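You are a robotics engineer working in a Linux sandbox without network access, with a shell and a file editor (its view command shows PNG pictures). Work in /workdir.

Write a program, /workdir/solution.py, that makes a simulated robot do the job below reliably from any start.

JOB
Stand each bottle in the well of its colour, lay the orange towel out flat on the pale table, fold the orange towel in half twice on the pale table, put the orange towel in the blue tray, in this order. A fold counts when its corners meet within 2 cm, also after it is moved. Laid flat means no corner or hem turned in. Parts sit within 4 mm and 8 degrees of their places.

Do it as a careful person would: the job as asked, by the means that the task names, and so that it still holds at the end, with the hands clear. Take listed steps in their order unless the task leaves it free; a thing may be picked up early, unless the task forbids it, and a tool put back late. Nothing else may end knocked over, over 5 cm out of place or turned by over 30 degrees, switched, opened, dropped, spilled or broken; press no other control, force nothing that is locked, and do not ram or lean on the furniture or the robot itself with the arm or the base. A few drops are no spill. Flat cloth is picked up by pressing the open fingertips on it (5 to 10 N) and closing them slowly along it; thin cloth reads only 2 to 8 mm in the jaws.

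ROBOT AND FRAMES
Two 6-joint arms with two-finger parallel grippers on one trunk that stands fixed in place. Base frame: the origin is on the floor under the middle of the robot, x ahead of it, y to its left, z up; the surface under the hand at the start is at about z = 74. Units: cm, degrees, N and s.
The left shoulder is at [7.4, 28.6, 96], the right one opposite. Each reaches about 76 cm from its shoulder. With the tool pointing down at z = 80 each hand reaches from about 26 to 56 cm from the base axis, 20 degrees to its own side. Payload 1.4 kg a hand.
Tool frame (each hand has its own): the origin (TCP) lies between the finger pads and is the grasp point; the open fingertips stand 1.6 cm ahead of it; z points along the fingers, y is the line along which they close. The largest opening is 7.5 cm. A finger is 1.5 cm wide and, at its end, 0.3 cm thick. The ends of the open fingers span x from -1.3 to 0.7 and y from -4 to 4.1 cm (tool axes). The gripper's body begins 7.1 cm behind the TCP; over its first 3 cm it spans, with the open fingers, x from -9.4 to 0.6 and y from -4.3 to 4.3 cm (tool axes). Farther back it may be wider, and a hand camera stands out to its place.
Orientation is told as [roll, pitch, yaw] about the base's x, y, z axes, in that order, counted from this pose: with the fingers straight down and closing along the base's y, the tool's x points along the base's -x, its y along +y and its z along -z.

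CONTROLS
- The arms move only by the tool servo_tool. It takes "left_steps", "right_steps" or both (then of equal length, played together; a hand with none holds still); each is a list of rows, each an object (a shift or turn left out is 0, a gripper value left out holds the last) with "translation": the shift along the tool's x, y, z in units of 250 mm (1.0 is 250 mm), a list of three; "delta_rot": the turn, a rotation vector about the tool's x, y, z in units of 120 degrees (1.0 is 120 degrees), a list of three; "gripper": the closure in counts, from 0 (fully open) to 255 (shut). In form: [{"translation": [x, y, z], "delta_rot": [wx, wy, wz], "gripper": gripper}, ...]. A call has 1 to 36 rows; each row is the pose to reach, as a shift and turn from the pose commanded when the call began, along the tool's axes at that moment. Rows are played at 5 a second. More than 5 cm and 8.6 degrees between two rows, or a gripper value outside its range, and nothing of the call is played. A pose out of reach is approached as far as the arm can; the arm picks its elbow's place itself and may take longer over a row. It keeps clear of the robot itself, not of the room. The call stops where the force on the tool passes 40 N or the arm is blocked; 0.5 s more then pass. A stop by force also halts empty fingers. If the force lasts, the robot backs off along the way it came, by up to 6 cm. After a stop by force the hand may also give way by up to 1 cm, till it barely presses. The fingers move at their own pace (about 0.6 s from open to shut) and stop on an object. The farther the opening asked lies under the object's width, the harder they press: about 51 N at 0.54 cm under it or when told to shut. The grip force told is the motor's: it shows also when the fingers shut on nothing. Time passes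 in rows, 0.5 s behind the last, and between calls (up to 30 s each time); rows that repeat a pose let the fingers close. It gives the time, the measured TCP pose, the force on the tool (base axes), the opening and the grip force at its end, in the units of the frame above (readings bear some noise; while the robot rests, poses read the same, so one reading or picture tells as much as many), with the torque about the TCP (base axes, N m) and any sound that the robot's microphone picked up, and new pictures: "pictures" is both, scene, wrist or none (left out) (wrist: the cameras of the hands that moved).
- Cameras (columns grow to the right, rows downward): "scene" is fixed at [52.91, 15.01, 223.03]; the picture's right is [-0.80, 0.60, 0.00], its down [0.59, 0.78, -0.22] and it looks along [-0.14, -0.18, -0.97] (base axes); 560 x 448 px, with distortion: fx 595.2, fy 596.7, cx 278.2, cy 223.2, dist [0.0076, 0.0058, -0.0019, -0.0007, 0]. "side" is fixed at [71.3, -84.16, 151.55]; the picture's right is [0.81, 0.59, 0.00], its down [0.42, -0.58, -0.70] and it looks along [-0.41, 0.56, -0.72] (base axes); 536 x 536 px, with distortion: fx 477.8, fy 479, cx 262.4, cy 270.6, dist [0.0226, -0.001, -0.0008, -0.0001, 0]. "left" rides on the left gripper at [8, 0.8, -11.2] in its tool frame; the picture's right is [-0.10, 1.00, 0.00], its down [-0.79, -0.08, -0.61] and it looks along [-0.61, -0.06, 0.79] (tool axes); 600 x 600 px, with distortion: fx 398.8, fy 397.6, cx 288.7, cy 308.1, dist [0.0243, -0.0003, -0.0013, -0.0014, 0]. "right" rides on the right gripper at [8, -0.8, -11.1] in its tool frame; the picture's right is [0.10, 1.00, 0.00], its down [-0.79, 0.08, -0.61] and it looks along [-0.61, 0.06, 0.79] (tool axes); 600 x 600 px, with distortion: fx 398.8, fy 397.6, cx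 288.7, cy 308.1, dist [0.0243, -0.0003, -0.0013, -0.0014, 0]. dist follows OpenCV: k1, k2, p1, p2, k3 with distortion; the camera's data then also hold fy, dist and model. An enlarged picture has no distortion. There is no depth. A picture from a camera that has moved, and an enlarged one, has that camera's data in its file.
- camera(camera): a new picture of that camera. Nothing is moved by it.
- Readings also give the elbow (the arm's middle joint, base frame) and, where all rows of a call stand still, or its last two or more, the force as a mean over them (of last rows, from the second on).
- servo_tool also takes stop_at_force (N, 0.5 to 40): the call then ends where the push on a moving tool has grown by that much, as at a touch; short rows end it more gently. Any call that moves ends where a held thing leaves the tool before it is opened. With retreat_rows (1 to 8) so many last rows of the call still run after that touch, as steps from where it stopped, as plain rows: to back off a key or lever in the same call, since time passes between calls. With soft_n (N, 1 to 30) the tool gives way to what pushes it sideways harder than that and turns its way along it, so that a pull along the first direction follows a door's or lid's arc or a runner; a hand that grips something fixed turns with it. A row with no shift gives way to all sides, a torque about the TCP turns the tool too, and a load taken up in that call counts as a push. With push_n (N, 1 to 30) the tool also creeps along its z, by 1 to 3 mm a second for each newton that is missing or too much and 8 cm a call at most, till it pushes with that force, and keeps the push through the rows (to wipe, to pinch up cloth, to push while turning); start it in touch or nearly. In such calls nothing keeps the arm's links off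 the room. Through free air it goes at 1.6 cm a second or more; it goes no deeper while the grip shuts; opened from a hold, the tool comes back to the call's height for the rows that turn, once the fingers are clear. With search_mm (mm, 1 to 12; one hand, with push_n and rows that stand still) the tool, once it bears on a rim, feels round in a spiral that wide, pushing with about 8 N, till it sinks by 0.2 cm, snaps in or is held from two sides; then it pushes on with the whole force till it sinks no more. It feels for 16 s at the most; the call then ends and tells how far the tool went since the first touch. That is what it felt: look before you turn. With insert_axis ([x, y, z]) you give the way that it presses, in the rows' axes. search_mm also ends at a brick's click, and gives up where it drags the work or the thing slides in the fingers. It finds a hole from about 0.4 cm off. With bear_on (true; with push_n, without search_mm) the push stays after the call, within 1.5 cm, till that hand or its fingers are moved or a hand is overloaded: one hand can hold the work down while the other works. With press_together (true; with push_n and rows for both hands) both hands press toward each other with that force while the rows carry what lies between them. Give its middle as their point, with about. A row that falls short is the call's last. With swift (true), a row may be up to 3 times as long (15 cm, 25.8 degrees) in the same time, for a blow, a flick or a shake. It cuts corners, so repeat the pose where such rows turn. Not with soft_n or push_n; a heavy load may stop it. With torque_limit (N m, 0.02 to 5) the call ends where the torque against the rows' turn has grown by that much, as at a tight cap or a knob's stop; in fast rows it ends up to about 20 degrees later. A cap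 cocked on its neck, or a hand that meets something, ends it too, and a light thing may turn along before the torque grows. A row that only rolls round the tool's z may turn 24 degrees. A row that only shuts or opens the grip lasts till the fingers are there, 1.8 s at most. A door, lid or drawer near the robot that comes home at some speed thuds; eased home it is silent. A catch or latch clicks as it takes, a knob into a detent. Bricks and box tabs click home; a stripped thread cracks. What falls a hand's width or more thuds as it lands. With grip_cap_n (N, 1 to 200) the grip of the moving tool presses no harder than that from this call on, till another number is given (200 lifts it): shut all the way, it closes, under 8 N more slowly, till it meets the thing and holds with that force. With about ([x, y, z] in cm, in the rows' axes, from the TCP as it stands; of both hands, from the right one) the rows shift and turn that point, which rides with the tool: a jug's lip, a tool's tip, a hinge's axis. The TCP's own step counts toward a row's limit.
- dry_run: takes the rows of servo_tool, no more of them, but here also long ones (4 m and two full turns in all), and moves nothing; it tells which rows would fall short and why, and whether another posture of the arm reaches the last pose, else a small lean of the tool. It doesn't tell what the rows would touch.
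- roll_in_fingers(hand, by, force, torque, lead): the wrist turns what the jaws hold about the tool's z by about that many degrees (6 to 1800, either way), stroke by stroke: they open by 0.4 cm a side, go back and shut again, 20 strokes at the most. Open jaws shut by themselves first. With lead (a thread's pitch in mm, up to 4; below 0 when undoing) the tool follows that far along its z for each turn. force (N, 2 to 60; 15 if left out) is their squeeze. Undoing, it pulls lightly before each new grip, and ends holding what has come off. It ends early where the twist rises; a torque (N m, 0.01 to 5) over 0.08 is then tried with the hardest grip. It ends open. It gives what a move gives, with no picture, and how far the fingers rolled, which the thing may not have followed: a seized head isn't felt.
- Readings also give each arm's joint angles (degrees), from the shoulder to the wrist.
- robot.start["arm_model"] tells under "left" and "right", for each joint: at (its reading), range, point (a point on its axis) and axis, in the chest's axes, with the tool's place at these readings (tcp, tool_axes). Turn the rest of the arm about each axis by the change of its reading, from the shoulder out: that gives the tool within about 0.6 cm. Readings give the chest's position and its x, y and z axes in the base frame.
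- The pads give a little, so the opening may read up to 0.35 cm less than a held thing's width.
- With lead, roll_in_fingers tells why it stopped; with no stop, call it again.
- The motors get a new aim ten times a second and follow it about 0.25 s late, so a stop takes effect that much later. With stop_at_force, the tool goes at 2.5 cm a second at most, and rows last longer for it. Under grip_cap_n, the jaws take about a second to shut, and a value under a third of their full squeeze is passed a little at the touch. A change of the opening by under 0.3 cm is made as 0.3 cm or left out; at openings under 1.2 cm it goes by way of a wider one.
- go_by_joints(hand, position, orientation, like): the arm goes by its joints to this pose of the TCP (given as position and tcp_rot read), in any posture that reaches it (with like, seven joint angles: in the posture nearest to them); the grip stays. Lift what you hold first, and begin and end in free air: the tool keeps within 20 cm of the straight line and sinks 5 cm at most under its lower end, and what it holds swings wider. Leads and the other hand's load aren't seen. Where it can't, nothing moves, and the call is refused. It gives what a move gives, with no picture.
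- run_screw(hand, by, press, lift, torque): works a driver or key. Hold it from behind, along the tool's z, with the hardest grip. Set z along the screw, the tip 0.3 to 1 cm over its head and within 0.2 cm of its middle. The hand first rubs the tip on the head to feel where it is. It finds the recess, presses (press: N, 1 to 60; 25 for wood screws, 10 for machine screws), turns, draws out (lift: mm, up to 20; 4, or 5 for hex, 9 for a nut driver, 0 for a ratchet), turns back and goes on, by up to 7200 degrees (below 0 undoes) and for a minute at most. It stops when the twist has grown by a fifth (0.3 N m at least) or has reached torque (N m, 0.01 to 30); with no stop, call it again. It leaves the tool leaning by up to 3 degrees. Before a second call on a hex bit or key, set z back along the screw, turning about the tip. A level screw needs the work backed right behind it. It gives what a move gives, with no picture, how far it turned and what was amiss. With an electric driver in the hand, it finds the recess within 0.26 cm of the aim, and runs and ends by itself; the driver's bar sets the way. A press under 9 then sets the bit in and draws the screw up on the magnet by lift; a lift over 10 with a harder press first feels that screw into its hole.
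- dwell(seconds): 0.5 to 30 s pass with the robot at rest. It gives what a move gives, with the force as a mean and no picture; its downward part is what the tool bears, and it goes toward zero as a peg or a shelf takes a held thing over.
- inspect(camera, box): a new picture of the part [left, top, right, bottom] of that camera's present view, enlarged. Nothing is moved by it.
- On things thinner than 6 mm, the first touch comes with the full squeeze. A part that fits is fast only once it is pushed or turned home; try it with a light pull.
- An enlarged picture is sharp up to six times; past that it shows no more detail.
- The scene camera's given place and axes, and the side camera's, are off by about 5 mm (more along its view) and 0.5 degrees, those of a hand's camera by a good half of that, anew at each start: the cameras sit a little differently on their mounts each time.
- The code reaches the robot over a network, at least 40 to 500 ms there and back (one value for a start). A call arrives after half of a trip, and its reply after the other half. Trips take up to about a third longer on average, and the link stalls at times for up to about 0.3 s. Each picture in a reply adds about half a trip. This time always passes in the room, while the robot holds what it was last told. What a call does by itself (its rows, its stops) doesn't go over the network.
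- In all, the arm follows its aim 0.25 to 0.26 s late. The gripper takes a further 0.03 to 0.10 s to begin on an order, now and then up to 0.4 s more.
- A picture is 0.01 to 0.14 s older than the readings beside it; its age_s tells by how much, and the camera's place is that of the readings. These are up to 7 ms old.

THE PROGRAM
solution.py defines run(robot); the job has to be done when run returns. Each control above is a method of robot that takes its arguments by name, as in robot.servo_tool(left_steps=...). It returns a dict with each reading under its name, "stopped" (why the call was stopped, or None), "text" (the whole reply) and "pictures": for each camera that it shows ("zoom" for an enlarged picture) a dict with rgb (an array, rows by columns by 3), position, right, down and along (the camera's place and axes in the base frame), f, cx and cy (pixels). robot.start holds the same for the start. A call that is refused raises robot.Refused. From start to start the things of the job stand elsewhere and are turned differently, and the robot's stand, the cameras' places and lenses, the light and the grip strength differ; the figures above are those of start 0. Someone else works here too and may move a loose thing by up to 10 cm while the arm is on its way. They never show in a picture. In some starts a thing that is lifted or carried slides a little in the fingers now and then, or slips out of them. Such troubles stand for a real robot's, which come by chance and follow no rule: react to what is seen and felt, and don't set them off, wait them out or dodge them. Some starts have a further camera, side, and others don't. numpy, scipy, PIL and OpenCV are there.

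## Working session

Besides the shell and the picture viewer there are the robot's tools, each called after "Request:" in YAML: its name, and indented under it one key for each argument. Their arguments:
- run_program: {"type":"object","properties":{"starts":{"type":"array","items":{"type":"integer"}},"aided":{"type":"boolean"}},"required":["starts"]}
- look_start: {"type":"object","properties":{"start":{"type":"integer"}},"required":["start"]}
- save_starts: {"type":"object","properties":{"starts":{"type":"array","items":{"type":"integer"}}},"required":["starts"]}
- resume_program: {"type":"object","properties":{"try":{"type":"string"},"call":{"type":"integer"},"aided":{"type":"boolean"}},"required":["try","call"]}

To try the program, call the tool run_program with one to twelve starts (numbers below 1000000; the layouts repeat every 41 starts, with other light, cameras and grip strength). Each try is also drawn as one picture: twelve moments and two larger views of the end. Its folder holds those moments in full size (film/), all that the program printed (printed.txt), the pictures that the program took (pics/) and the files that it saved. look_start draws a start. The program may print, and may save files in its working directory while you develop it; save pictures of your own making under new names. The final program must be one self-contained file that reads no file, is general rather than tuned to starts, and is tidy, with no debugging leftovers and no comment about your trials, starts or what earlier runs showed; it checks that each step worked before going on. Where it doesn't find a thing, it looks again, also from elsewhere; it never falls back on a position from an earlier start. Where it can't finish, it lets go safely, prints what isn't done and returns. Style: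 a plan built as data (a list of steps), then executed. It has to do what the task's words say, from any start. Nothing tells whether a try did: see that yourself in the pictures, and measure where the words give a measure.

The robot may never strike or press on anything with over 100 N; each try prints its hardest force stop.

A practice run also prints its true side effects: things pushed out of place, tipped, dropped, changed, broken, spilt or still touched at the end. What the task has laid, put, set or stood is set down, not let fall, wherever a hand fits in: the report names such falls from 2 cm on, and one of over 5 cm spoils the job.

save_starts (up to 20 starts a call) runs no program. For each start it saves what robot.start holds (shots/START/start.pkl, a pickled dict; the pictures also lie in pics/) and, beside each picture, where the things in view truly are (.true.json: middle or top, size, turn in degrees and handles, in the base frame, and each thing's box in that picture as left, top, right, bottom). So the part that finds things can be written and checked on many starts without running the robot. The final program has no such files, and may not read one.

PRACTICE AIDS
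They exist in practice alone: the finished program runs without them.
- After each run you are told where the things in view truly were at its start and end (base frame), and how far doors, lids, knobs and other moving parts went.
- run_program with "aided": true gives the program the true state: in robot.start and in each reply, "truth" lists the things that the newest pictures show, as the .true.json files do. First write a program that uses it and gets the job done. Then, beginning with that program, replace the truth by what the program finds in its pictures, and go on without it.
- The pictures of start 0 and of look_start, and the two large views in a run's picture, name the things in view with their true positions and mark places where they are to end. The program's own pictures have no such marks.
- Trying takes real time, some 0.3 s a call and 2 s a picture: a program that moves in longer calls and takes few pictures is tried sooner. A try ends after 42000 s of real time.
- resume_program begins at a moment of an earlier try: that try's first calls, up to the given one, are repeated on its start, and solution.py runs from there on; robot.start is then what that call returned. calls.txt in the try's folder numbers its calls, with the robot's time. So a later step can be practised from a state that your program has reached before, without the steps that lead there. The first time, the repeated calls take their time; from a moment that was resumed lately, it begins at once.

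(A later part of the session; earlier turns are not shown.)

```bash
cd /workdir && cat > dev/l5.py <<'E'
import sys; sys.path.insert(0,'/workdir/dev')
from v import views
from sol import *
for run,n,pts in [('085_start67',205,[(215,270),(222,285),(228,300),(195,160),(165,170),(330,400)]),('085_start66',176,[(568-420,295),(562-420,260),(640-420,180)]),('085_start55',284,[(1090-840,272),(1098-840,283),(1070-840,190)])]:
    v={v.n:v for v in views(run)}[n]; t=tint(v)
    for x,y in pts:
        c,r=599-int(x/420*600),599-int(y/420*600)
        w=t[r-4:r+5,c-4:c+5].reshape(-1,2); k=w[:,0].argmax()
        print(run,n,(x,y),v.rgb[r,c],'best',w[k],bearing(w[k]).round(),norm(w[k]).round(2))
E
python3 dev/l5.py
```

```text
085_start67 205 (215, 270) [129  65  30] best [0.61 0.71] 50.0 0.94
085_start67 205 (222, 285) [170 115  84] best [0.6  0.68] 48.0 0.91
085_start67 205 (228, 300) [214 158 123] best [0.57 0.66] 49.0 0.87
085_start67 205 (195, 160) [181 118  74] best [0.4  0.34] 40.0 0.52
085_start67 205 (165, 170) [140  77  33] best [0.55 0.64] 49.0 0.84
085_start67 205 (330, 400) [154 128  91] best [0.17 0.24] 55.0 0.29
085_start66 176 (148, 295) [144  82  46] best [0.53 0.52] 45.0 0.74
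085_start66 176 (142, 260) [115  70  43] best [0.67 1.04] 57.0 1.23
085_start66 176 (220, 180) [54 18  2] best [1.   1.04] 46.0 1.44
085_start55 284 (250, 272) [66 29  7] best [0.69 0.89] 52.0 1.13
085_start55 284 (258, 283) [91 58 38] best [0.66 0.8 ] 51.0 1.03
085_start55 284 (230, 190) [129  87  58] best [0.43 0.3 ] 34.0 0.53
```

```bash
cd /workdir && grep -n "def morph" -A12 src/p1_base.py; grep -n "def patches" -A12 src/p1_base.py; cat > dev/l6.py <<'E'
import sys,glob,os,re,pickle; sys.path.insert(0,'/workdir/dev')
from v import views
from sol import *
out=[]
for d in sorted(glob.glob('/workdir/runs/0[78]*_start*')):
    ns=[int(os.path.basename(f)[1:4]) for f in glob.glob(d+'/d*_low.jpg')]
    if not ns or not os.path.exists(d+'/views.pkl'): continue
    with open(d+'/views.pkl','rb') as f:
        while True:
            try: x=pickle.load(f)
            except EOFError: break
            if x['n'] in ns: x['run']=os.path.basename(d); x['truth']=x['truth'].get('orange towel'); out.append(x)
pickle.dump(out,open('/workdir/dev/low.pkl','wb')); print(len(out))
E
python3 dev/l6.py
```

```text
351:def morph(mask, operation, radius):
352-    disc = cv2.getStructuringElement(cv2.MORPH_ELLIPSE, (2 * radius + 1,) * 2)
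353-    return cv2.morphologyEx(mask.astype(np.uint8), operation, disc) > 0
354-
355-
356-def hull_mask(shape, pixels):
357-    mask = np.zeros(shape[:2], np.uint8)
358-    corners = np.round(np.clip(pixels, -9000, 9000)).astype(np.int32).reshape(-1, 2)
359-    return cv2.fillConvexPoly(mask, cv2.convexHull(corners), 1) > 0
360-
361-
362-def patches(mask, least=1):
363-    """The connected parts of a mask with at least so many pixels, the largest first."""
362:def patches(mask, least=1):
363-    """The connected parts of a mask with at least so many pixels, the largest first."""
364-    count, labels, stats, _ = cv2.connectedComponentsWithStats(mask.astype(np.uint8))
365-    areas = stats[:, cv2.CC_STAT_AREA]
366-    return [labels == k for k in 1 + np.argsort(-areas[1:count])[:12] if areas[k] >= least]
367-
368-
369-# ---------------------------------------------------------------- the robot
370-
371-OUT_OF_REACH = "out of reach"
372-
373-
374-class Rig:
876
```

```bash
cd /workdir && cat > dev/l7.py <<'E'
import sys,pickle; sys.path.insert(0,'/workdir/dev')
import sol
from sol import *
sol.dbg_lowest=lambda *a:None
D=pickle.load(open('/workdir/dev/low.pkl','rb'))
def new(view,strength,r):
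    pale = morph(coloured(view, "orange", strength), cv2.MORPH_OPEN, r)
    for part in patches(morph(coloured(view, "orange"), cv2.MORPH_OPEN, 3), 1500):
        if unit(view.ray(np.argwhere(part)[:, ::-1]))[:, 2].max() > 0.4:
            for _ in range(14):
                part = morph(part, cv2.MORPH_DILATE, 5) & (pale | part)
            rays = unit(view.ray(np.argwhere(part)[:, ::-1]))
            return unit(rays[rays[:, 2] < rays[:, 2].min() + 0.015].mean(0)),part
    return None,None
res=[]
for d in D:
    v=View(cv2.imdecode(d['jpg'],1),d['K'],Pose(*d['pose']));v.balance=d['balance']
    o=sight_lowest(v)
    if not o or not d['truth']: continue
    c=np.array(d['truth']['own_corners']);c=c[c[:,2].argmin()]
    t=unit(c-v.pose.p);dist=norm(c-v.pose.p)
    rs=[o[1]]+[new(v,s,r)[0] for s,r in ((1,1),(0.85,1),(0.7,1))]
    res.append((d['run'],d['n'],dist,t,rs))
pickle.dump(res,open('/workdir/dev/l7.pkl','wb'))
E
time python3 dev/l7.py; python3 - <<'E'
import pickle,numpy as np
res=pickle.load(open('/workdir/dev/l7.pkl','rb'))
e=np.array([[d*(r[2]-t[2]) for r in rs] for _,_,d,t,rs in res])
print(len(e));np.set_printoptions(precision=2,suppress=True)
print(np.percentile(e,[1,5,25,50,75,95,99],axis=0))
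for k in (1,2,3):
    dd=e[:,k]-e[:,0];print(k,(abs(dd)>0.7).sum(),[(res[i][0][:3]+res[i][0][9:],res[i][1],e[i,0].round(1).item(),e[i,k].round(1).item()) for i in np.flatnonzero(abs(dd)>0.7)][:70])
E
```

```text
876
[[-1.84 -1.91 -1.93 -2.12]
 [-0.29 -0.33 -0.36 -0.39]
 [ 0.04 -0.01 -0.04 -0.07]
 [ 0.25  0.18  0.16  0.14]
 [ 0.5   0.36  0.32  0.29]
 [ 2.77  0.67  0.62  0.58]
 [ 4.9   2.97  2.69  2.48]]
1 95 [('07012', 80, 1.7, -0.1), ('0704', 85, 2.5, 0.5), ('0713', 263, 2.6, 0.2), ('0716', 211, 1.3, 0.4), ('07210', 176, 5.0, 0.4), ('07210', 180, 4.1, 0.1), ('07210', 184, 4.1, 0.2), ('07212', 206, 1.1, 0.3), ('07212', 208, 1.0, 0.2), ('0722', 428, 3.0, -0.1), ('0723', 330, 4.1, -0.2), ('0726', 165, 1.9, 0.2), ('0729', 146, 3.0, 0.1), ('07512', 248, 2.3, 0.1), ('0756', 216, 2.2, 0.2), ('07611', 213, 2.1, 0.4), ('07612', 49, 2.7, 0.4), ('07612', 75, 3.2, -0.2), ('07612', 79, 0.7, -0.1), ('07612', 191, 3.4, 0.1), ('07612', 195, 3.2, -0.1), ('07613', 191, 2.8, 0.7), ('0762', 156, 1.1, 0.4), ('0762', 197, 3.8, 0.4), ('0763', 185, 1.6, -0.2), ('0764', 39, 2.5, 0.7), ('0765', 182, 1.6, 0.4), ('0766', 212, 2.7, 0.6), ('0766', 237, 2.1, 0.2), ('0767', 153, 1.7, -0.1), ('0769', 37, 2.1, 0.4), ('0769', 39, 2.0, 0.3), ('07710', 79, 2.0, -0.2), ('07710', 81, 3.0, -0.2), ('07713', 37, 4.6, 0.4), ('07713', 41, 1.3, 0.4), ('0774', 37, 1.2, 0.2), ('0774', 87, 2.0, 0.6), ('0774', 137, 1.5, 0.4), ('0774', 139, 3.2, 0.6), ('0779', 37, 2.8, 2.0), ('0781', 263, 1.8, -0.1), ('07811', 322, 1.2, -0.4), ('07813', 351, 1.2, 0.1), ('0783', 324, 1.3, 0.3), ('07912', 58, 1.5, 0.1), ('07912', 69, 1.5, 0.1), ('07912', 153, 1.9, 0.4), ('0795', 49, 3.3, 0.3), ('0796', 49, 2.1, 0.5), ('0799', 37, 3.6, 0.4), ('0799', 41, 2.9, 0.3), ('08011', 132, 1.1, -0.1), ('0806', 168, 2.8, 0.4), ('0806', 273, 1.6, 0.2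), ('0806', 339, 1.6, -0.2), ('0809', 330, 2.1, 0.3), ('0810', 246, 1.4, 0.6), ('0810', 513, 2.1, -0.4), ('0810', 515, 2.8, 0.2), ('0810', 526, 2.1, -0.3), ('0810', 528, 3.1, 0.1), ('0810', 539, 2.1, -0.3), ('0810', 541, 2.6, 0.1), ('0810', 569, 2.2, 0.5), ('0810', 571, 1.6, 0.3), ('08114', 139, 2.0, 0.3), ('08114', 326, 1.8, 0.5), ('08114', 498, 1.6, -0.0), ('08117', 207, 2.1, 0.3)]
2 105 [('07012', 80, 1.7, -0.1), ('0704', 85, 2.5, 0.4), ('0709', 69, 2.2, -0.0), ('0713', 263, 2.6, 0.1), ('0716', 211, 1.3, 0.4), ('07210', 176, 5.0, 0.4), ('07210', 180, 4.1, 0.1), ('07210', 184, 4.1, 0.2), ('07212', 206, 1.1, 0.3), ('07212', 208, 1.0, 0.1), ('0722', 275, 4.9, 0.7), ('0722', 283, 7.2, 6.5), ('0722', 428, 3.0, -0.1), ('0723', 330, 4.1, -0.2), ('0726', 165, 1.9, 0.2), ('0729', 146, 3.0, 0.0), ('07512', 248, 2.3, 0.0), ('0756', 216, 2.2, 0.2), ('0757', 275, 2.3, 0.0), ('07611', 213, 2.1, 0.3), ('07612', 49, 2.7, 0.3), ('07612', 75, 3.2, -0.2), ('07612', 79, 0.7, -0.2), ('07612', 191, 3.4, 0.1), ('07612', 195, 3.2, -0.1), ('07613', 191, 2.8, 0.7), ('0762', 156, 1.1, 0.3), ('0762', 197, 3.8, 0.4), ('0763', 185, 1.6, -0.3), ('0764', 39, 2.5, 0.6), ('0765', 182, 1.6, 0.4), ('0766', 212, 2.7, 0.6), ('0766', 237, 2.1, 0.1), ('0767', 153, 1.7, -0.1), ('0769', 37, 2.1, 0.4), ('0769', 39, 2.0, 0.3), ('07710', 79, 2.0, -0.3), ('07710', 81, 3.0, -0.2), ('07713', 37, 4.6, 0.4), ('07713', 41, 1.3, 0.3), ('0774', 37, 1.2, 0.2), ('0774', 87, 2.0, 0.6), ('0774', 137, 1.5, 0.4), ('0774', 139, 3.2, 0.6), ('0779', 37, 2.8, 1.9), ('0781', 263, 1.8, -0.2), ('07811', 322, 1.2, -0.4), ('07813', 351, 1.2, 0.1), ('0783', 324, 1.3, 0.2), ('07912', 58, 1.5, 0.1), ('07912', 69, 1.5, 0.2), ('07912', 153, 1.9, 0.3), ('0795', 49, 3.3, 0.2), ('0796', 49, 2.1, 0.5), ('0799', 37, 3.6, 0.4), ('0799', 41, 2.9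, 0.3), ('08011', 132, 1.1, -0.1), ('08012', 282, 3.2, -0.2), ('0806', 168, 2.8, 0.4), ('0806', 273, 1.6, 0.2), ('0806', 339, 1.6, -0.2), ('0809', 330, 2.1, 0.3), ('0810', 246, 1.4, 0.6), ('0810', 513, 2.1, -0.4), ('0810', 515, 2.8, 0.1), ('0810', 526, 2.1, -0.3), ('0810', 528, 3.1, 0.1), ('0810', 539, 2.1, -0.3), ('0810', 541, 2.6, 0.1), ('0810', 569, 2.2, 0.5)]
3 110 [('07012', 80, 1.7, -0.1), ('0704', 85, 2.5, 0.3), ('0709', 69, 2.2, -0.1), ('0713', 263, 2.6, 0.1), ('0716', 211, 1.3, 0.3), ('07210', 176, 5.0, 0.3), ('07210', 180, 4.1, 0.1), ('07210', 184, 4.1, 0.2), ('07212', 206, 1.1, 0.2), ('07212', 208, 1.0, 0.1), ('0722', 275, 4.9, 0.3), ('0722', 279, 7.1, 2.2), ('0722', 283, 7.2, 2.5), ('0722', 428, 3.0, -0.1), ('0723', 330, 4.1, -0.2), ('0726', 165, 1.9, 0.2), ('0729', 146, 3.0, 0.0), ('07512', 248, 2.3, 0.0), ('0756', 216, 2.2, 0.2), ('0757', 275, 2.3, 0.0), ('0757', 397, 4.3, 1.1), ('07611', 213, 2.1, 0.3), ('07612', 49, 2.7, 0.3), ('07612', 75, 3.2, -0.2), ('07612', 79, 0.7, -0.3), ('07612', 191, 3.4, 0.0), ('07612', 195, 3.2, -0.1), ('07613', 191, 2.8, 0.7), ('0762', 156, 1.1, 0.2), ('0762', 197, 3.8, 0.4), ('0763', 52, -0.5, -3.0), ('0763', 185, 1.6, -0.4), ('0764', 39, 2.5, 0.6), ('0765', 182, 1.6, 0.4), ('0766', 203, 1.4, 0.6), ('0766', 212, 2.7, 0.5), ('0766', 237, 2.1, 0.1), ('0767', 153, 1.7, -0.1), ('0769', 37, 2.1, 0.4), ('0769', 39, 2.0, 0.2), ('07710', 79, 2.0, -0.3), ('07710', 81, 3.0, -0.2), ('07713', 37, 4.6, 0.3), ('07713', 41, 1.3, 0.3), ('0774', 37, 1.2, 0.2), ('0774', 87, 2.0, 0.6), ('0774', 137, 1.5, 0.3), ('0774', 139, 3.2, 0.5), ('0779', 37, 2.8, 1.8), ('0781', 263, 1.8, -0.2), ('07811', 322, 1.2, -0.4), ('07813', 351, 1.2, 0.1), ('0783', 182, 0.8, 0.0), ('0783', 324, 1.3, 0.2), ('07912', 58, 1.5, 0.1), ('07912', 69, 1.5, 0.1), ('07912',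 153, 1.9, 0.3), ('0795', 49, 3.3, 0.2), ('0796', 49, 2.1, 0.4), ('0799', 37, 3.6, 0.3), ('0799', 41, 2.9, 0.2), ('08011', 132, 1.1, -0.2), ('08012', 282, 3.2, -0.2), ('0806', 168, 2.8, 0.3), ('0806', 273, 1.6, 0.1), ('0806', 339, 1.6, -0.3), ('0809', 330, 2.1, 0.3), ('0810', 246, 1.4, 0.5), ('0810', 513, 2.1, -0.4), ('0810', 515, 2.8, 0.1)]
real	4m15.415s
user	3m53.205s
sys	0m23.417s
```

```bash
cd /workdir && python3 - <<'E'
import pickle,numpy as np
res=pickle.load(open('/workdir/dev/l7.pkl','rb'))
e=np.array([[d*(r[2]-t[2]) for r in rs] for _,_,d,t,rs in res])
print([(res[i][0],res[i][1],e[i].round(1).tolist()) for i in np.flatnonzero((e[:,2]<-0.9)|(e[:,2]>1.5))])
E
python3 - <<'E'
import sys; sys.path.insert(0,'/workdir/dev'); from ed import *
fn('p6_towel_see','sight_lowest','''def sight_lowest(view):
    """The line of sight to the lowest point of the hanging towel, if that is in view.

    Seen edge-on against the light, that point is a thin and pale spike.
    """
    pale = morph(coloured(view, "orange", 0.85), cv2.MORPH_OPEN, 1)
    for part in patches(morph(coloured(view, "orange"), cv2.MORPH_OPEN, 3), 1500):
        for _ in range(14):
            part = morph(part, cv2.MORPH_DILATE, 5) & pale
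        rays = unit(view.ray(np.argwhere(part)[:, ::-1]))
        if rays[:, 2].max() > 0.4:
            dbg_lowest(view, part, unit(rays[rays[:, 2] < rays[:, 2].min() + 0.015].mean(0)))  #dbg
            return view.pose.p, unit(rays[rays[:, 2] < rays[:, 2].min() + 0.015].mean(0))
    return None
''')
E
grep -n "def sight_lowest" -A18 src/p6_towel_see.py
```

```text
[('072_start10', 202, [-1.0, -1.0, -1.1, -1.1]), ('072_start10', 215, [-2.4, -2.4, -2.4, -2.5]), ('072_start10', 217, [-1.0, -1.0, -1.0, -1.0]), ('072_start2', 279, [7.1, 6.6, 6.5, 2.2]), ('072_start2', 283, [7.2, 6.7, 6.5, 2.5]), ('072_start4', 231, [3.2, 3.1, 3.1, 3.1]), ('075_start6', 357, [-3.4, -3.4, -3.5, -3.5]), ('075_start6', 359, [-6.4, -6.4, -6.4, -6.4]), ('075_start6', 361, [-6.8, -6.8, -6.8, -6.9]), ('075_start7', 397, [4.3, 4.3, 4.3, 1.1]), ('077_start10', 119, [2.5, 2.4, 2.3, 2.3]), ('077_start9', 37, [2.8, 2.0, 1.9, 1.8]), ('078_start11', 316, [-1.0, -1.0, -1.0, -1.0]), ('080_start7', 341, [-4.4, -4.5, -4.5, -4.5]), ('080_start7', 343, [-2.8, -2.8, -2.8, -2.9]), ('080_start7', 345, [-1.8, -1.9, -1.9, -1.9]), ('081_start0', 596, [-4.7, -4.8, -4.8, -4.8]), ('081_start0', 598, [-2.5, -2.6, -2.6, -2.6]), ('081_start21', 343, [2.8, 2.8, 2.8, 2.7]), ('081_start22', 539, [2.8, 2.8, 2.7, 2.7]), ('081_start22', 541, [4.0, 4.0, 2.6, 2.6]), ('081_start22', 552, [2.9, 2.9, 2.9, 2.8]), ('081_start22', 554, [4.1, 4.0, 2.7, 2.7]), ('081_start22', 565, [2.9, 2.9, 2.9, 2.9]), ('081_start22', 567, [4.0, 4.0, 2.7, 2.6]), ('082_start0', 98, [-1.9, -1.9, -1.9, -1.9]), ('085_start41', 192, [5.2, 1.9, 1.6, 1.6]), ('085_start41', 203, [-0.0, -1.9, -2.0, -2.0]), ('085_start41', 214, [-0.0, -1.9, -1.9, -1.9]), ('085_start68', 262, [4.3, 4.2, 4.2, 4.2]), ('085_start69', 261, [-1.2, -1.3, -1.3, -1.3])]
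83:def sight_lowest(view):
84-    """The line of sight to the lowest point of the hanging towel, if that is in view.
85-
86-    Seen edge-on against the light, that point is a thin and pale spike.
87-    """
88-    pale = morph(coloured(view, "orange", 0.85), cv2.MORPH_OPEN, 1)
89-    for part in patches(morph(coloured(view, "orange"), cv2.MORPH_OPEN, 3), 1500):
90-        for _ in range(14):
91-            part = morph(part, cv2.MORPH_DILATE, 5) & pale
92-        rays = unit(view.ray(np.argwhere(part)[:, ::-1]))
93-        if rays[:, 2].max() > 0.4:
94-            dbg_lowest(view, part, unit(rays[rays[:, 2] < rays[:, 2].min() + 0.015].mean(0)))  #dbg
95-            return view.pose.p, unit(rays[rays[:, 2] < rays[:, 2].min() + 0.015].mean(0))
96-    return None
97-
98-
99-def crossing(sights, guess):
100-    """The point nearest to lines of sight, and by how much they miss it; guess settles what they leave open."""
101-    def misses(point):
```

```bash
cd /workdir && python3 dev/build.py all && cat > dev/l8.py <<'E'
import sys,pickle; sys.path.insert(0,'/workdir/dev')
import sol
from sol import *
ims=[]
def show(view,mask,ray):
    im = view.rgb.copy(); im[morph(mask, cv2.MORPH_GRADIENT, 1) & mask] = (0, 255, 255)
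    cv2.circle(im, tuple(int(v) for v in view.pixel(view.pose.p + 20 * ray)), 9, (255, 0, 255), 2)
    c=np.array(d['truth']['own_corners']);c=c[c[:,2].argmin()]
    cv2.circle(im, tuple(int(v) for v in view.pixel(c)), 5, (0, 255, 0), 2)
    ims.append(cv2.resize(im[::-1,::-1,::-1],(400,400)))
sol.dbg_lowest=show
D=pickle.load(open('/workdir/dev/low.pkl','rb'))
for d in D:
    if (d['run'],d['n']) in [('085_start41',203),('085_start41',192),('085_start68',262),('072_start2',279),('081_start22',539),('080_start7',341)]:
        v=View(cv2.imdecode(d['jpg'],1),d['K'],Pose(*d['pose']));v.balance=d['balance'];sight_lowest(v);cv2.putText(ims[-1],d['run']+' %d'%d['n'],(5,20),0,0.6,(0,255,0),2)
cv2.imwrite('/workdir/viz/a.jpg',np.vstack([np.hstack(ims[:3]),np.hstack(ims[3:])]))
E
python3 dev/l8.py
```

```text
2879 lines
```

View /workdir/viz/a.jpg

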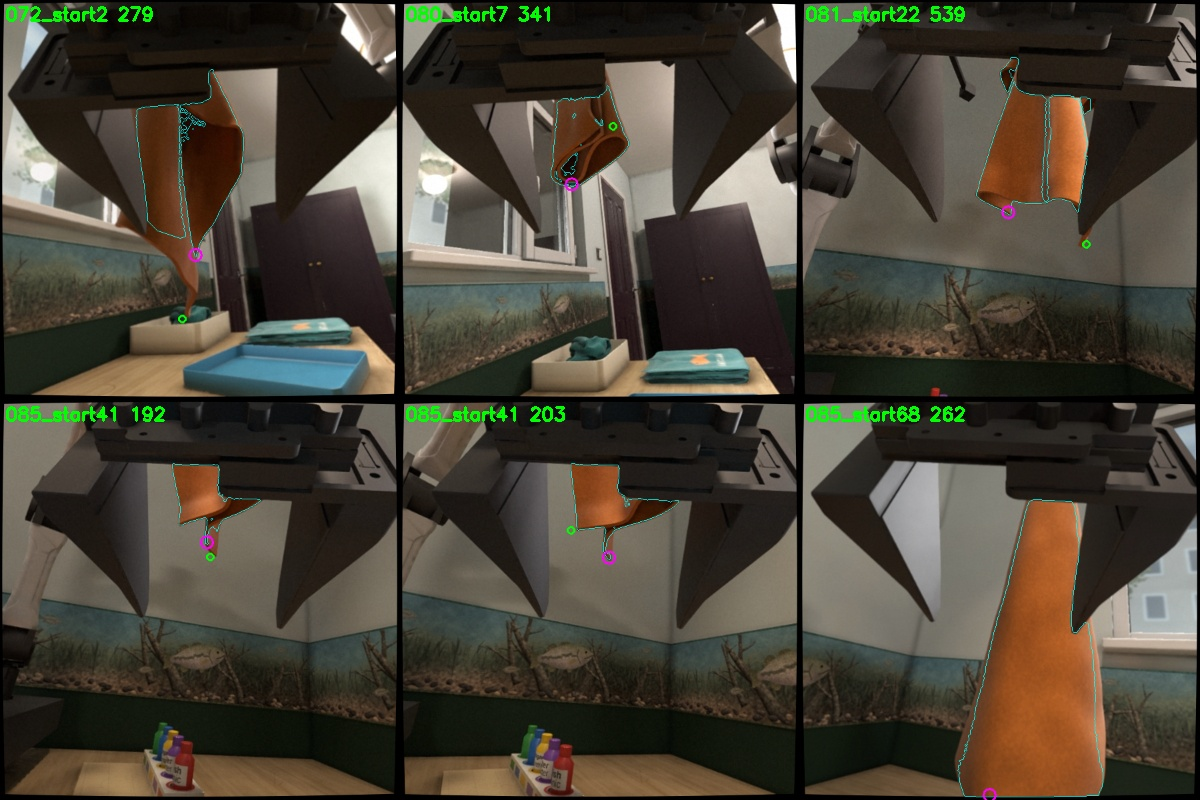

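```bash
cd /workdir && cat dev/u1.py | head -40; python3 dev/u1.py 085; python3 dev/u1.py 082; python3 dev/u1.py 081; python3 dev/f1.py 085 | tail -40
```

```text
#!/usr/bin/env python3
# u1.py RUNNO...: one line per put attempt
import sys,os,glob,re,pickle,numpy as np
np.set_printoptions(precision=1,suppress=True,linewidth=220,floatmode='fixed',sign=' ')
def truths(d):
    out=[]
    with open(d+'/views.pkl','rb') as f:
        while True:
            try: v=pickle.load(f)
            except EOFError: break
            t=v['truth'].get('orange towel')
            if t and v['name']=='scene': out.append((v['n'],t))
    return out
def state(t,order=None):
    c,q=np.array(t['own_corners']),np.array(t['corners']);D=np.linalg.norm((c[:,None]-c)[...,:2],axis=-1)
    if np.sort(D[0])[1]>7 or np.sort(D[0])[2]<18: return 'mess',order
    ends=[np.argsort(D[0])[:2],np.argsort(D[0])[2:]];mid=q.mean(0)[:2];y=(c[ends[0]].mean(0)-c[ends[1]].mean(0))[:2];y/=np.linalg.norm(y);x=np.array([y[1],-y[0]])
    if (c.mean(0)[:2]-mid)@x<0: ends=ends[::-1];x,y=-x,-y
    if order is None: order=[e[np.argsort(c[e,2])] for e in ends]
    Q=np.c_[(q[:,:2]-mid)@x,(q[:,:2]-mid)@y];out=''
    k=[np.argmax(Q@[a,b]) for a,b in((1,1),(-1,1),(1,-1),(-1,-1))]
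    y=(q[k[1]]-q[k[3]])[:2];y/=np.linalg.norm(y);x=np.array([y[1],-y[0]])
    for name,e,s,kk,ks in zip('LR',order,(1,-1),(k[0],k[2]),(k[1],k[3])):
        P=np.vstack([c[e],q[kk]]);R=np.c_[(P-P[0])[:,:2]@x,s*(P-P[0])[:,:2]@y];g=np.linalg.norm(R[:,None]-R,axis=-1).max()
        out+='%s%s%s %.1f '%(name,R[1],R[2],g)
    return out,order
for d in sorted(sum((glob.glob(f'/workdir/runs/{r}*') for r in sys.argv[1:]),[])):
    L=open(d+'/log.txt').read().split('\n');T=truths(d)
    num=lambda l:int(l[1:l.index(' ')])
    var=[re.search(r"'aside': ([\d.]+)",l).group(1) for l in L if 'VARIANT' in l and 'aside' in l]
    steps=[i for i,l in enumerate(L) if 'STEP' in l]+[len(L)-1]
    for a,b in zip(steps,steps[1:]):
        if 'put the towel in' not in L[a]: continue
        seg=L[a:b];n0=num(L[a]);n1=max(num(l) for l in seg if l.startswith('['))
        lean=[re.findall(r'array\(\[ *([-\d.]+)',l) for l in seg if 'take corners' in l]
        dr=[l for l in seg if 'dragged' in l]
        if not dr: continue
        jaws=dr[0][dr[0].rindex('['):];drag=re.findall(r'array\(\[ *([-\d.]+)',dr[0])
        t0=[t for n,t in T if n<=n0][-1];t1=[t for n,t in T if n<=n1][-1]
        s0,o=state(t0);s1,_=state(t1,o)
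085/41 [] 365 [48.1 -8.7] lean 0.12 0.08 drag -0.07 -0.25 jaw [0.86, 1.15] 
        L[ 0.0 -0.5][ 0.0  0.0] 0.5 R[-0.9  0.5][ 0.0  0.0] 1.0  -> L[ 0.7 -0.6][ 0.7 -0.6] 0.9 R[-0.3  1.0][-0.3  1.0] 1.0 
085/55 [] 449 [ 49.0 -13.8] lean 0.21 0.1 drag 0.44 0.46 jaw [0.86, 1.13] 
        L[-0.1 -0.7][ 0.0  0.0] 0.7 R[ 0.3  0.2][ 0.3  0.2] 0.4  -> L[ 1.4 -0.5][ 1.4 -0.5] 1.5 R[ 0.6  0.8][ 0.6  0.8] 1.1 
085/58 [] 324 [47.6 -8.0] lean 0.11 0.11 drag -0.15 -0.04 jaw [0.88, 1.12] 
        L[ 0.8 -1.1][ 0.0  0.0] 1.4 R[-0.8  0.7][ 0.0  0.0] 1.1  -> L[ 1.1 -1.0][ 1.1 -1.0] 1.5 R[ 0.7  1.1][ 0.7  1.1] 1.3 
085/61 [] 450 [ 48.7 -15.4] lean 0.21 0.11 drag 0.61 0.2 jaw [1.2, 1.67] 
        L[-0.1  0.3][-0.1  0.3] 0.3 R[-0.1 -0.7][ 0.0  0.0] 0.7  -> L[ 1.4  1.0][ 1.4  1.0] 1.7 R[-0.6 -0.5][ 0.0  0.0] 0.8 
085/64 [] 292 [ 52.9 -19.2] lean 0.51 0.19 drag 1.88 0.29 jaw [1.35, 1.35] 
        L[ 0.6 -0.2][ 1.7 -0.1] 1.7 R[ 0.4 -0.2][ 1.2 -0.3] 1.2  -> L[ 0.7 -0.1][ 2.0 -0.4] 2.0 R[ 0.3  0.0][ 1.0  0.1] 1.0 
085/65 [] 266 [ 51.1 -17.9] lean 0.51 0.09 drag 1.83 -0.07 jaw [1.22, 1.38] 
        L[ 0.4 -0.1][ 0.4 -0.1] 0.4 R[-0.1 -0.2][ 0.0  0.0] 0.2  -> L[ 0.0  1.2][ 0.0  1.2] 1.2 R[ 0.0  0.0][ 0.0  0.0] 0.0 
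085/66 [] 323 [49.1 -7.7] lean 0.11 0.09 drag 0.15 0.09 jaw [1.35, 1.39] 
        L[ 0.1  0.0][ 0.1  0.0] 0.1 R[-0.3  0.2][ 0.8 -0.2] 1.2  -> L[-0.2  0.4][-0.2  0.4] 0.4 R[-0.4 -0.2][ 0.0  0.0] 0.4 
085/67 [] 351 [ 48.1 -15.7] lean 0.28 0.12 drag 0.93 -0.18 jaw [1.51, 1.15] 
        L[-0.8  0.7][ 0.0  0.0] 1.1 R[-0.5  0.9][-0.5  0.9] 1.0  -> L[-2.5  0.7][ 0.0  0.0] 2.6 R[ 0.7  1.4][ 0.7  1.4] 1.5 
085/68 [] 397 [49.1 -7.6] lean 0.18 0.03 drag 0.51 -0.26 jaw [1.33, 1.22] 
        L[ 0.0 -0.2][ 0.0  0.0] 0.2 R[ 0.4 -0.0][ 0.4 -0.0] 0.4  -> L[ 0.6 -0.3][ 1.3 -0.3] 1.3 R[ 1.7  0.3][ 1.7  0.3] 1.7 
085/69 [] 433 [48.9 -8.8] lean 0.09 0. drag 0.15 -0.5 jaw [1.3, 1.33] 
        L[ 0.1 -0.3][ 0.0  0.0] 0.3 R[-0.2 -0.1][ 0.0  0.0] 0.2  -> L[ 0.5 -0.6][ 0.0  0.0] 0.8 R[ 0.9  0.9][ 0.9  0.9] 1.3 
085/70 [] 310 [48.0 -9.8] lean 0.1 -0. drag 0.23 -0.2 jaw [1.44, 1.48] 
        L[-0.0 -0.3][ 0.0  0.0] 0.3 R[-0.3  0.3][-0.0  0.3] 0.4  -> L[ 0.1 -0.2][ 0.0  0.0] 0.2 R[-0.3 -0.0][ 0.0  0.0] 0.3 
082/19 [] 268 [48.1 -2.8] lean 0.02 0.11 drag -0.26 0.08 jaw [1.15, 0.88] 
        L[-1.8  0.7][ 0.0  0.0] 1.9 R[-1.3  1.3][-0.1  1.2] 1.8  -> L[ 0.0  1.1][ 0.8  0.6] 1.1 R[-1.3  1.0][ 0.3  1.3] 1.6 
082/23 [] 181 [ 53.2 -18.8] lean 0.32 0.27 drag 1.58 1.02 jaw [0.82, 0.85] 
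        L[-0.4  0.1][ 0.0  0.0] 0.4 R[ 0.0 -0.5][ 0.0  0.0] 0.5  -> L[ 0.3 -0.5][ 0.0  0.0] 0.6 R[-0.1 -1.1][ 0.0  0.0] 1.1 
082/24 [] 200 [ 52.2 -18.0] lean 0.43 0.1 drag 1.88 0.16 jaw [0.95, 1.5] 
        L[-0.9  0.3][-0.5  0.9] 1.1 R[-0.2 -0.1][ 0.0  0.0] 0.2  -> L[ 0.3  0.1][ 0.7  0.3] 0.7 R[-0.5 -0.2][ 0.7 -0.7] 1.3 
082/28 [] 330 [ 49.4 -14.4] lean 0.16 0.07 drag 0.5 -0.02 jaw [1.39, 1.44] 
        L[-0.3 -0.1][ 0.0  0.0] 0.3 R[ 0.5 -0.3][ 0.5 -0.3] 0.6  -> L[-0.2 -0.1][ 0.0  0.0] 0.3 R[ 0.5  0.1][ 0.5  0.1] 0.5 
081/0 [] 341 [ 49.9 -10.6] lean 0.3 0.03 drag 0.87 -0.09 jaw [0.85, 1.29] MISS
        L[ 0.3 -1.1][ 0.0  0.0] 1.1 R[-0.7  0.7][-0.7  0.7] 1.0  -> L[ 0.7 -1.2][ 0.0  0.0] 1.4 R[ 1.2  0.3][ 1.2  0.3] 1.2 
081/0 [] 359 [ 50.2 -10.9] lean 0.28 0.02 drag 1.05 -0.02 jaw [0.89, 1.52] MISS
        L[ 0.7 -1.2][ 0.0  0.0] 1.4 R[ 1.2  0.3][ 1.2  0.3] 1.2  -> L[ 0.8 -1.0][ 0.8 -1.0] 1.3 R[ 0.3  0.6][ 0.3  0.6] 0.7 
081/15 [] 359 [50.0 -5.1] lean 0.1 0.12 drag -0.34 0.09 jaw [1.29, 0.89] MISS
        L[ 0.2 -0.7][ 0.0  0.0] 0.7 R[-0.6  0.7][-0.6  0.7] 0.9  -> L[ 1.5 -0.5][ 1.5 -0.5] 1.6 R[ 0.3  0.1][ 0.3  0.1] 0.3 
081/15 [] 377 [50.1 -5.0] lean 0.08 0.1 drag -0.39 0.15 jaw [1.22, 1.18] 
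        L[ 1.5 -0.5][ 1.5 -0.5] 1.6 R[ 0.3  0.1][ 0.3  0.1] 0.3  -> L[ 0.7 -0.3][ 0.7 -0.3] 0.8 R[ 0.5 -0.5][ 0.6 -0.2] 0.7 
081/16 [] 316 [51.3 -6.8] lean 0.2 0.1 drag 0.31 -0.27 jaw [1.27, 1.2] 
        L[ 0.4 -0.4][ 0.1  0.2] 0.7 R[ 0.0  0.1][ 0.0  0.1] 0.1  -> L[ 0.9 -0.3][ 0.9 -0.3] 0.9 R[ 0.4  0.8][ 0.4  0.8] 0.9 
081/17 [] 466 [49.2 -6.4] lean 0.19 0.12 drag 0.52 0.03 jaw [1.46, 1.13] 
        L[ 0.7 -0.6][ 0.7 -0.6] 0.9 R[-0.4 -0.1][ 0.0  0.0] 0.4  -> L[ 3.8  1.0][ 3.8  1.0] 4.0 R[ 0.6  0.7][ 0.6  0.7] 0.9 
081/18 [] 539 [ 49.7 -17.8] lean 0.38 0.11 drag 2.05 -0.24 jaw [0.99, 0.9] MISS
        L[ 0.2 -0.8][ 1.1 -0.6] 1.2 R[ 0.0  0.1][ 0.0  0.1] 0.1  -> L[ 1.3 -0.2][ 1.9  0.1] 1.9 R[ 1.0  1.3][ 1.8  0.6] 1.9 
081/18 [] 557 [ 49.8 -17.9] lean 0.28 0.06 drag 1.45 -0.42 jaw [0.99, 1.11] 
        L[ 1.3 -0.2][ 1.9  0.1] 1.9 R[ 1.0  1.3][ 1.8  0.6] 1.9  -> L[ 1.5 -0.2][ 2.4 -0.0] 2.4 R[ 1.5  1.6][ 2.4  1.1] 2.6 
081/19 [] 318 [49.0 -4.1] lean 0.19 0.11 drag 0.65 0.83 jaw [1.42, 1.33] 
        L[ 0.4 -0.8][ 0.0  0.0] 0.9 R[ 0.3 -0.7][ 0.0  0.0] 0.8  -> L[ 2.1  0.6][ 2.1  0.6] 2.2 R[ 0.2 -0.2][ 0.2 -0.2] 0.3 
081/21 [] 440 [51.2 -7.7] lean 0.2 0.02 drag 0.43 -0.27 jaw [0.86, 1.38] MISS
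        L[ 0.3 -1.0][ 0.0  0.0] 1.0 R[-0.6  0.8][-0.6  0.8] 1.0  -> L[ 1.0 -1.1][ 0.0  0.0] 1.5 R[ 0.0  0.7][ 0.0  0.7] 0.7 
081/21 [] 457 [51.3 -8.0] lean 0.16 0. drag 0.55 -0.44 jaw [0.88, 1.3] MISS
        L[-1.0  1.1][-1.0  1.1] 1.5 R[ 0.0  0.7][ 0.0  0.7] 0.7  -> L[-0.7  0.8][ 0.0  0.0] 1.1 R[-0.2  0.4][-0.2  0.4] 0.4 
081/21 [] 647 [51.7 -9.0] lean 0.19 0.01 drag 0.51 -0.26 jaw [1.04, 1.4] 
        L[ 0.9 -1.1][ 1.2 -1.1] 1.6 R[-0.5  0.5][ 0.0  0.0] 0.7  -> L[ 1.7 -0.5][ 1.8  0.1] 1.8 R[-0.5  0.5][-0.2  0.6] 0.7 
081/22 [] 689 [51.0 -4.5] lean 0.11 0.1 drag 0.02 0.41 jaw [1.18, 1.55] 
        L[-0.2  0.0][ 0.0  0.0] 0.2 R[-0.5 -0.3][ 0.0  0.0] 0.6  -> L[ 0.3  0.1][ 0.3  0.1] 0.3 R[-0.8  0.2][ 0.0  0.0] 0.9 
081/8 [] 308 [ 51.5 -19.3] lean 0.41 0.11 drag 1.36 -0.07 jaw [1.29, 1.09] 
        L[ 0.8 -0.7][ 0.8 -0.7] 1.1 R[-0.2  0.7][-0.2  0.7] 0.7  -> L[ 1.6 -1.2][ 2.1 -1.2] 2.4 R[ 1.0  1.4][ 1.0  1.4] 1.7 
081/8 [] 512 [ 50.9 -15.8] lean 0.31 0.19 drag 0.92 0.6 jaw [1.29, 1.34] 
        L[ 0.7 -0.5][ 0.9 -0.4] 0.9 R[-0.2 -0.0][ 0.1  0.2] 0.4  -> L[ 0.8 -0.4][ 1.1 -0.6] 1.2 R[-0.5 -0.2][ 0.0  0.0] 0.5 
085 fold 1 start jawL jawR | Lx Ly Rx Ry gap | true Lx Ly Rx Ry
[[41.00  0.42  0.42 -0.04 -0.54 -0.76  0.36  0.84  0.06 -0.51 -0.94  0.53]
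 [55.00  0.55  0.39  0.14 -0.91 -0.03  0.08  0.92  0.31 -0.39 -0.30  0.11]
 [55.00  0.39  0.62 -0.18 -0.65  0.74 -0.23  0.78 -0.52 -0.69  0.50  0.01]
 [58.00  0.56  0.44  0.36 -1.10 -0.66  0.67  1.15  0.77 -1.12 -0.61  0.59]
 [61.00  0.59  0.40 -0.33  0.48  0.27 -0.49  0.58 -0.60  0.31  0.00 -0.30]
 [61.00  0.65  0.59  0.14  0.43  0.22 -0.92  0.95 -0.40  0.11  0.34 -1.09]
 [64.00  0.62  0.75  0.12 -0.37  0.13 -0.23  0.38  0.37 -0.43  0.31 -0.18]
 [65.00  0.61  0.42  0.24 -0.11  0.11 -0.56  0.57  0.19 -0.21  0.03 -0.50]
 [66.00  0.39  0.40 -0.07 -0.16 -0.27 -0.22  0.35  0.10 -0.10 -0.20 -0.00]
 [67.00  0.54  0.65  0.58 -1.57 -0.27  0.67  1.67  1.14 -0.74 -0.46  0.82]
 [68.00  0.41  0.67  0.15 -0.32  0.67 -0.24  0.72  0.13 -0.39  0.39 -0.13]
 [69.00  0.58  0.40  0.07 -0.42  0.04 -0.27  0.42 -0.09 -0.40 -0.31 -0.29]
 [70.00  0.41  0.39 -0.33 -0.55 -0.35  0.06  0.64 -0.10 -0.30 -0.20  0.30]]
mean [ 0.52  0.50  0.07 -0.45 -0.01 -0.10  0.77  0.11 -0.37 -0.11 -0.01] 
sd   [ 0.09  0.13  0.25  0.54  0.43  0.45  0.35  0.47  0.35  0.41  0.49]
085 fold 2 start jawL jawR | Lx Ly Rx Ry gap | true Lx Ly Rx Ry
[[41.00  0.90  0.42 -1.11  0.33 -0.07 -0.53  1.37  0.06 -0.51 -0.84  0.53]
 [55.00  0.97  0.66 -1.34 -0.31 -0.16 -0.27  1.60  0.41 -0.39 -0.39  0.41]
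 [55.00  0.97  0.66 -1.58 -0.66  0.56 -0.36  1.71 -0.11 -0.70  0.30  0.21]
 [58.00  0.96  0.60 -0.84 -0.58 -1.19 -0.00  1.30  0.76 -1.13 -0.83  0.67]
 [61.00  0.53  0.76 -1.73  2.48  0.36 -1.72  3.03 -0.59  0.31  0.00 -0.20]
 [61.00  0.82  0.82 -0.29  1.61  1.25 -1.40  1.88 -0.09  0.30 -0.08 -0.70]
 [64.00  0.55  0.50  1.53  0.06  0.87 -0.17  1.53  0.59 -0.13  0.31 -0.19]
 [65.00  0.74  0.93 -0.29  0.16 -0.19 -0.53  0.59  0.40 -0.11 -0.10 -0.20]
 [66.00  0.94  0.45 -0.62  0.19  0.58 -0.19  0.85  0.10 -0.00 -0.30  0.20]
 [67.00  0.47  0.50 -0.38 -0.25 -0.61  0.01  1.67  0.84 -0.66 -0.45  0.93]
 [68.00  0.64  0.43  0.27 -0.06  0.89 -1.01  1.35  0.02 -0.20  0.40 -0.04]
 [69.00  0.68  0.76 -0.65 -0.23 -0.11 -0.34  0.75  0.11 -0.30 -0.20 -0.10]
 [70.00  0.47  0.53 -0.45 -0.52  0.09 -0.05  0.69 -0.00 -0.30 -0.30  0.30]]
mean [ 0.74  0.62 -0.58  0.17  0.17 -0.50  1.41  0.19 -0.29 -0.19  0.14] 
sd   [ 0.19  0.16  0.82  0.87  0.64  0.52  0.62  0.38  0.38  0.38  0.42]
```

```bash
cd /workdir && python3 dev/build.py all && cp -r src src_bak086 && python3 -c "import ast;ast.parse(open('solution.py').read())"
```

```text
2879 lines
```

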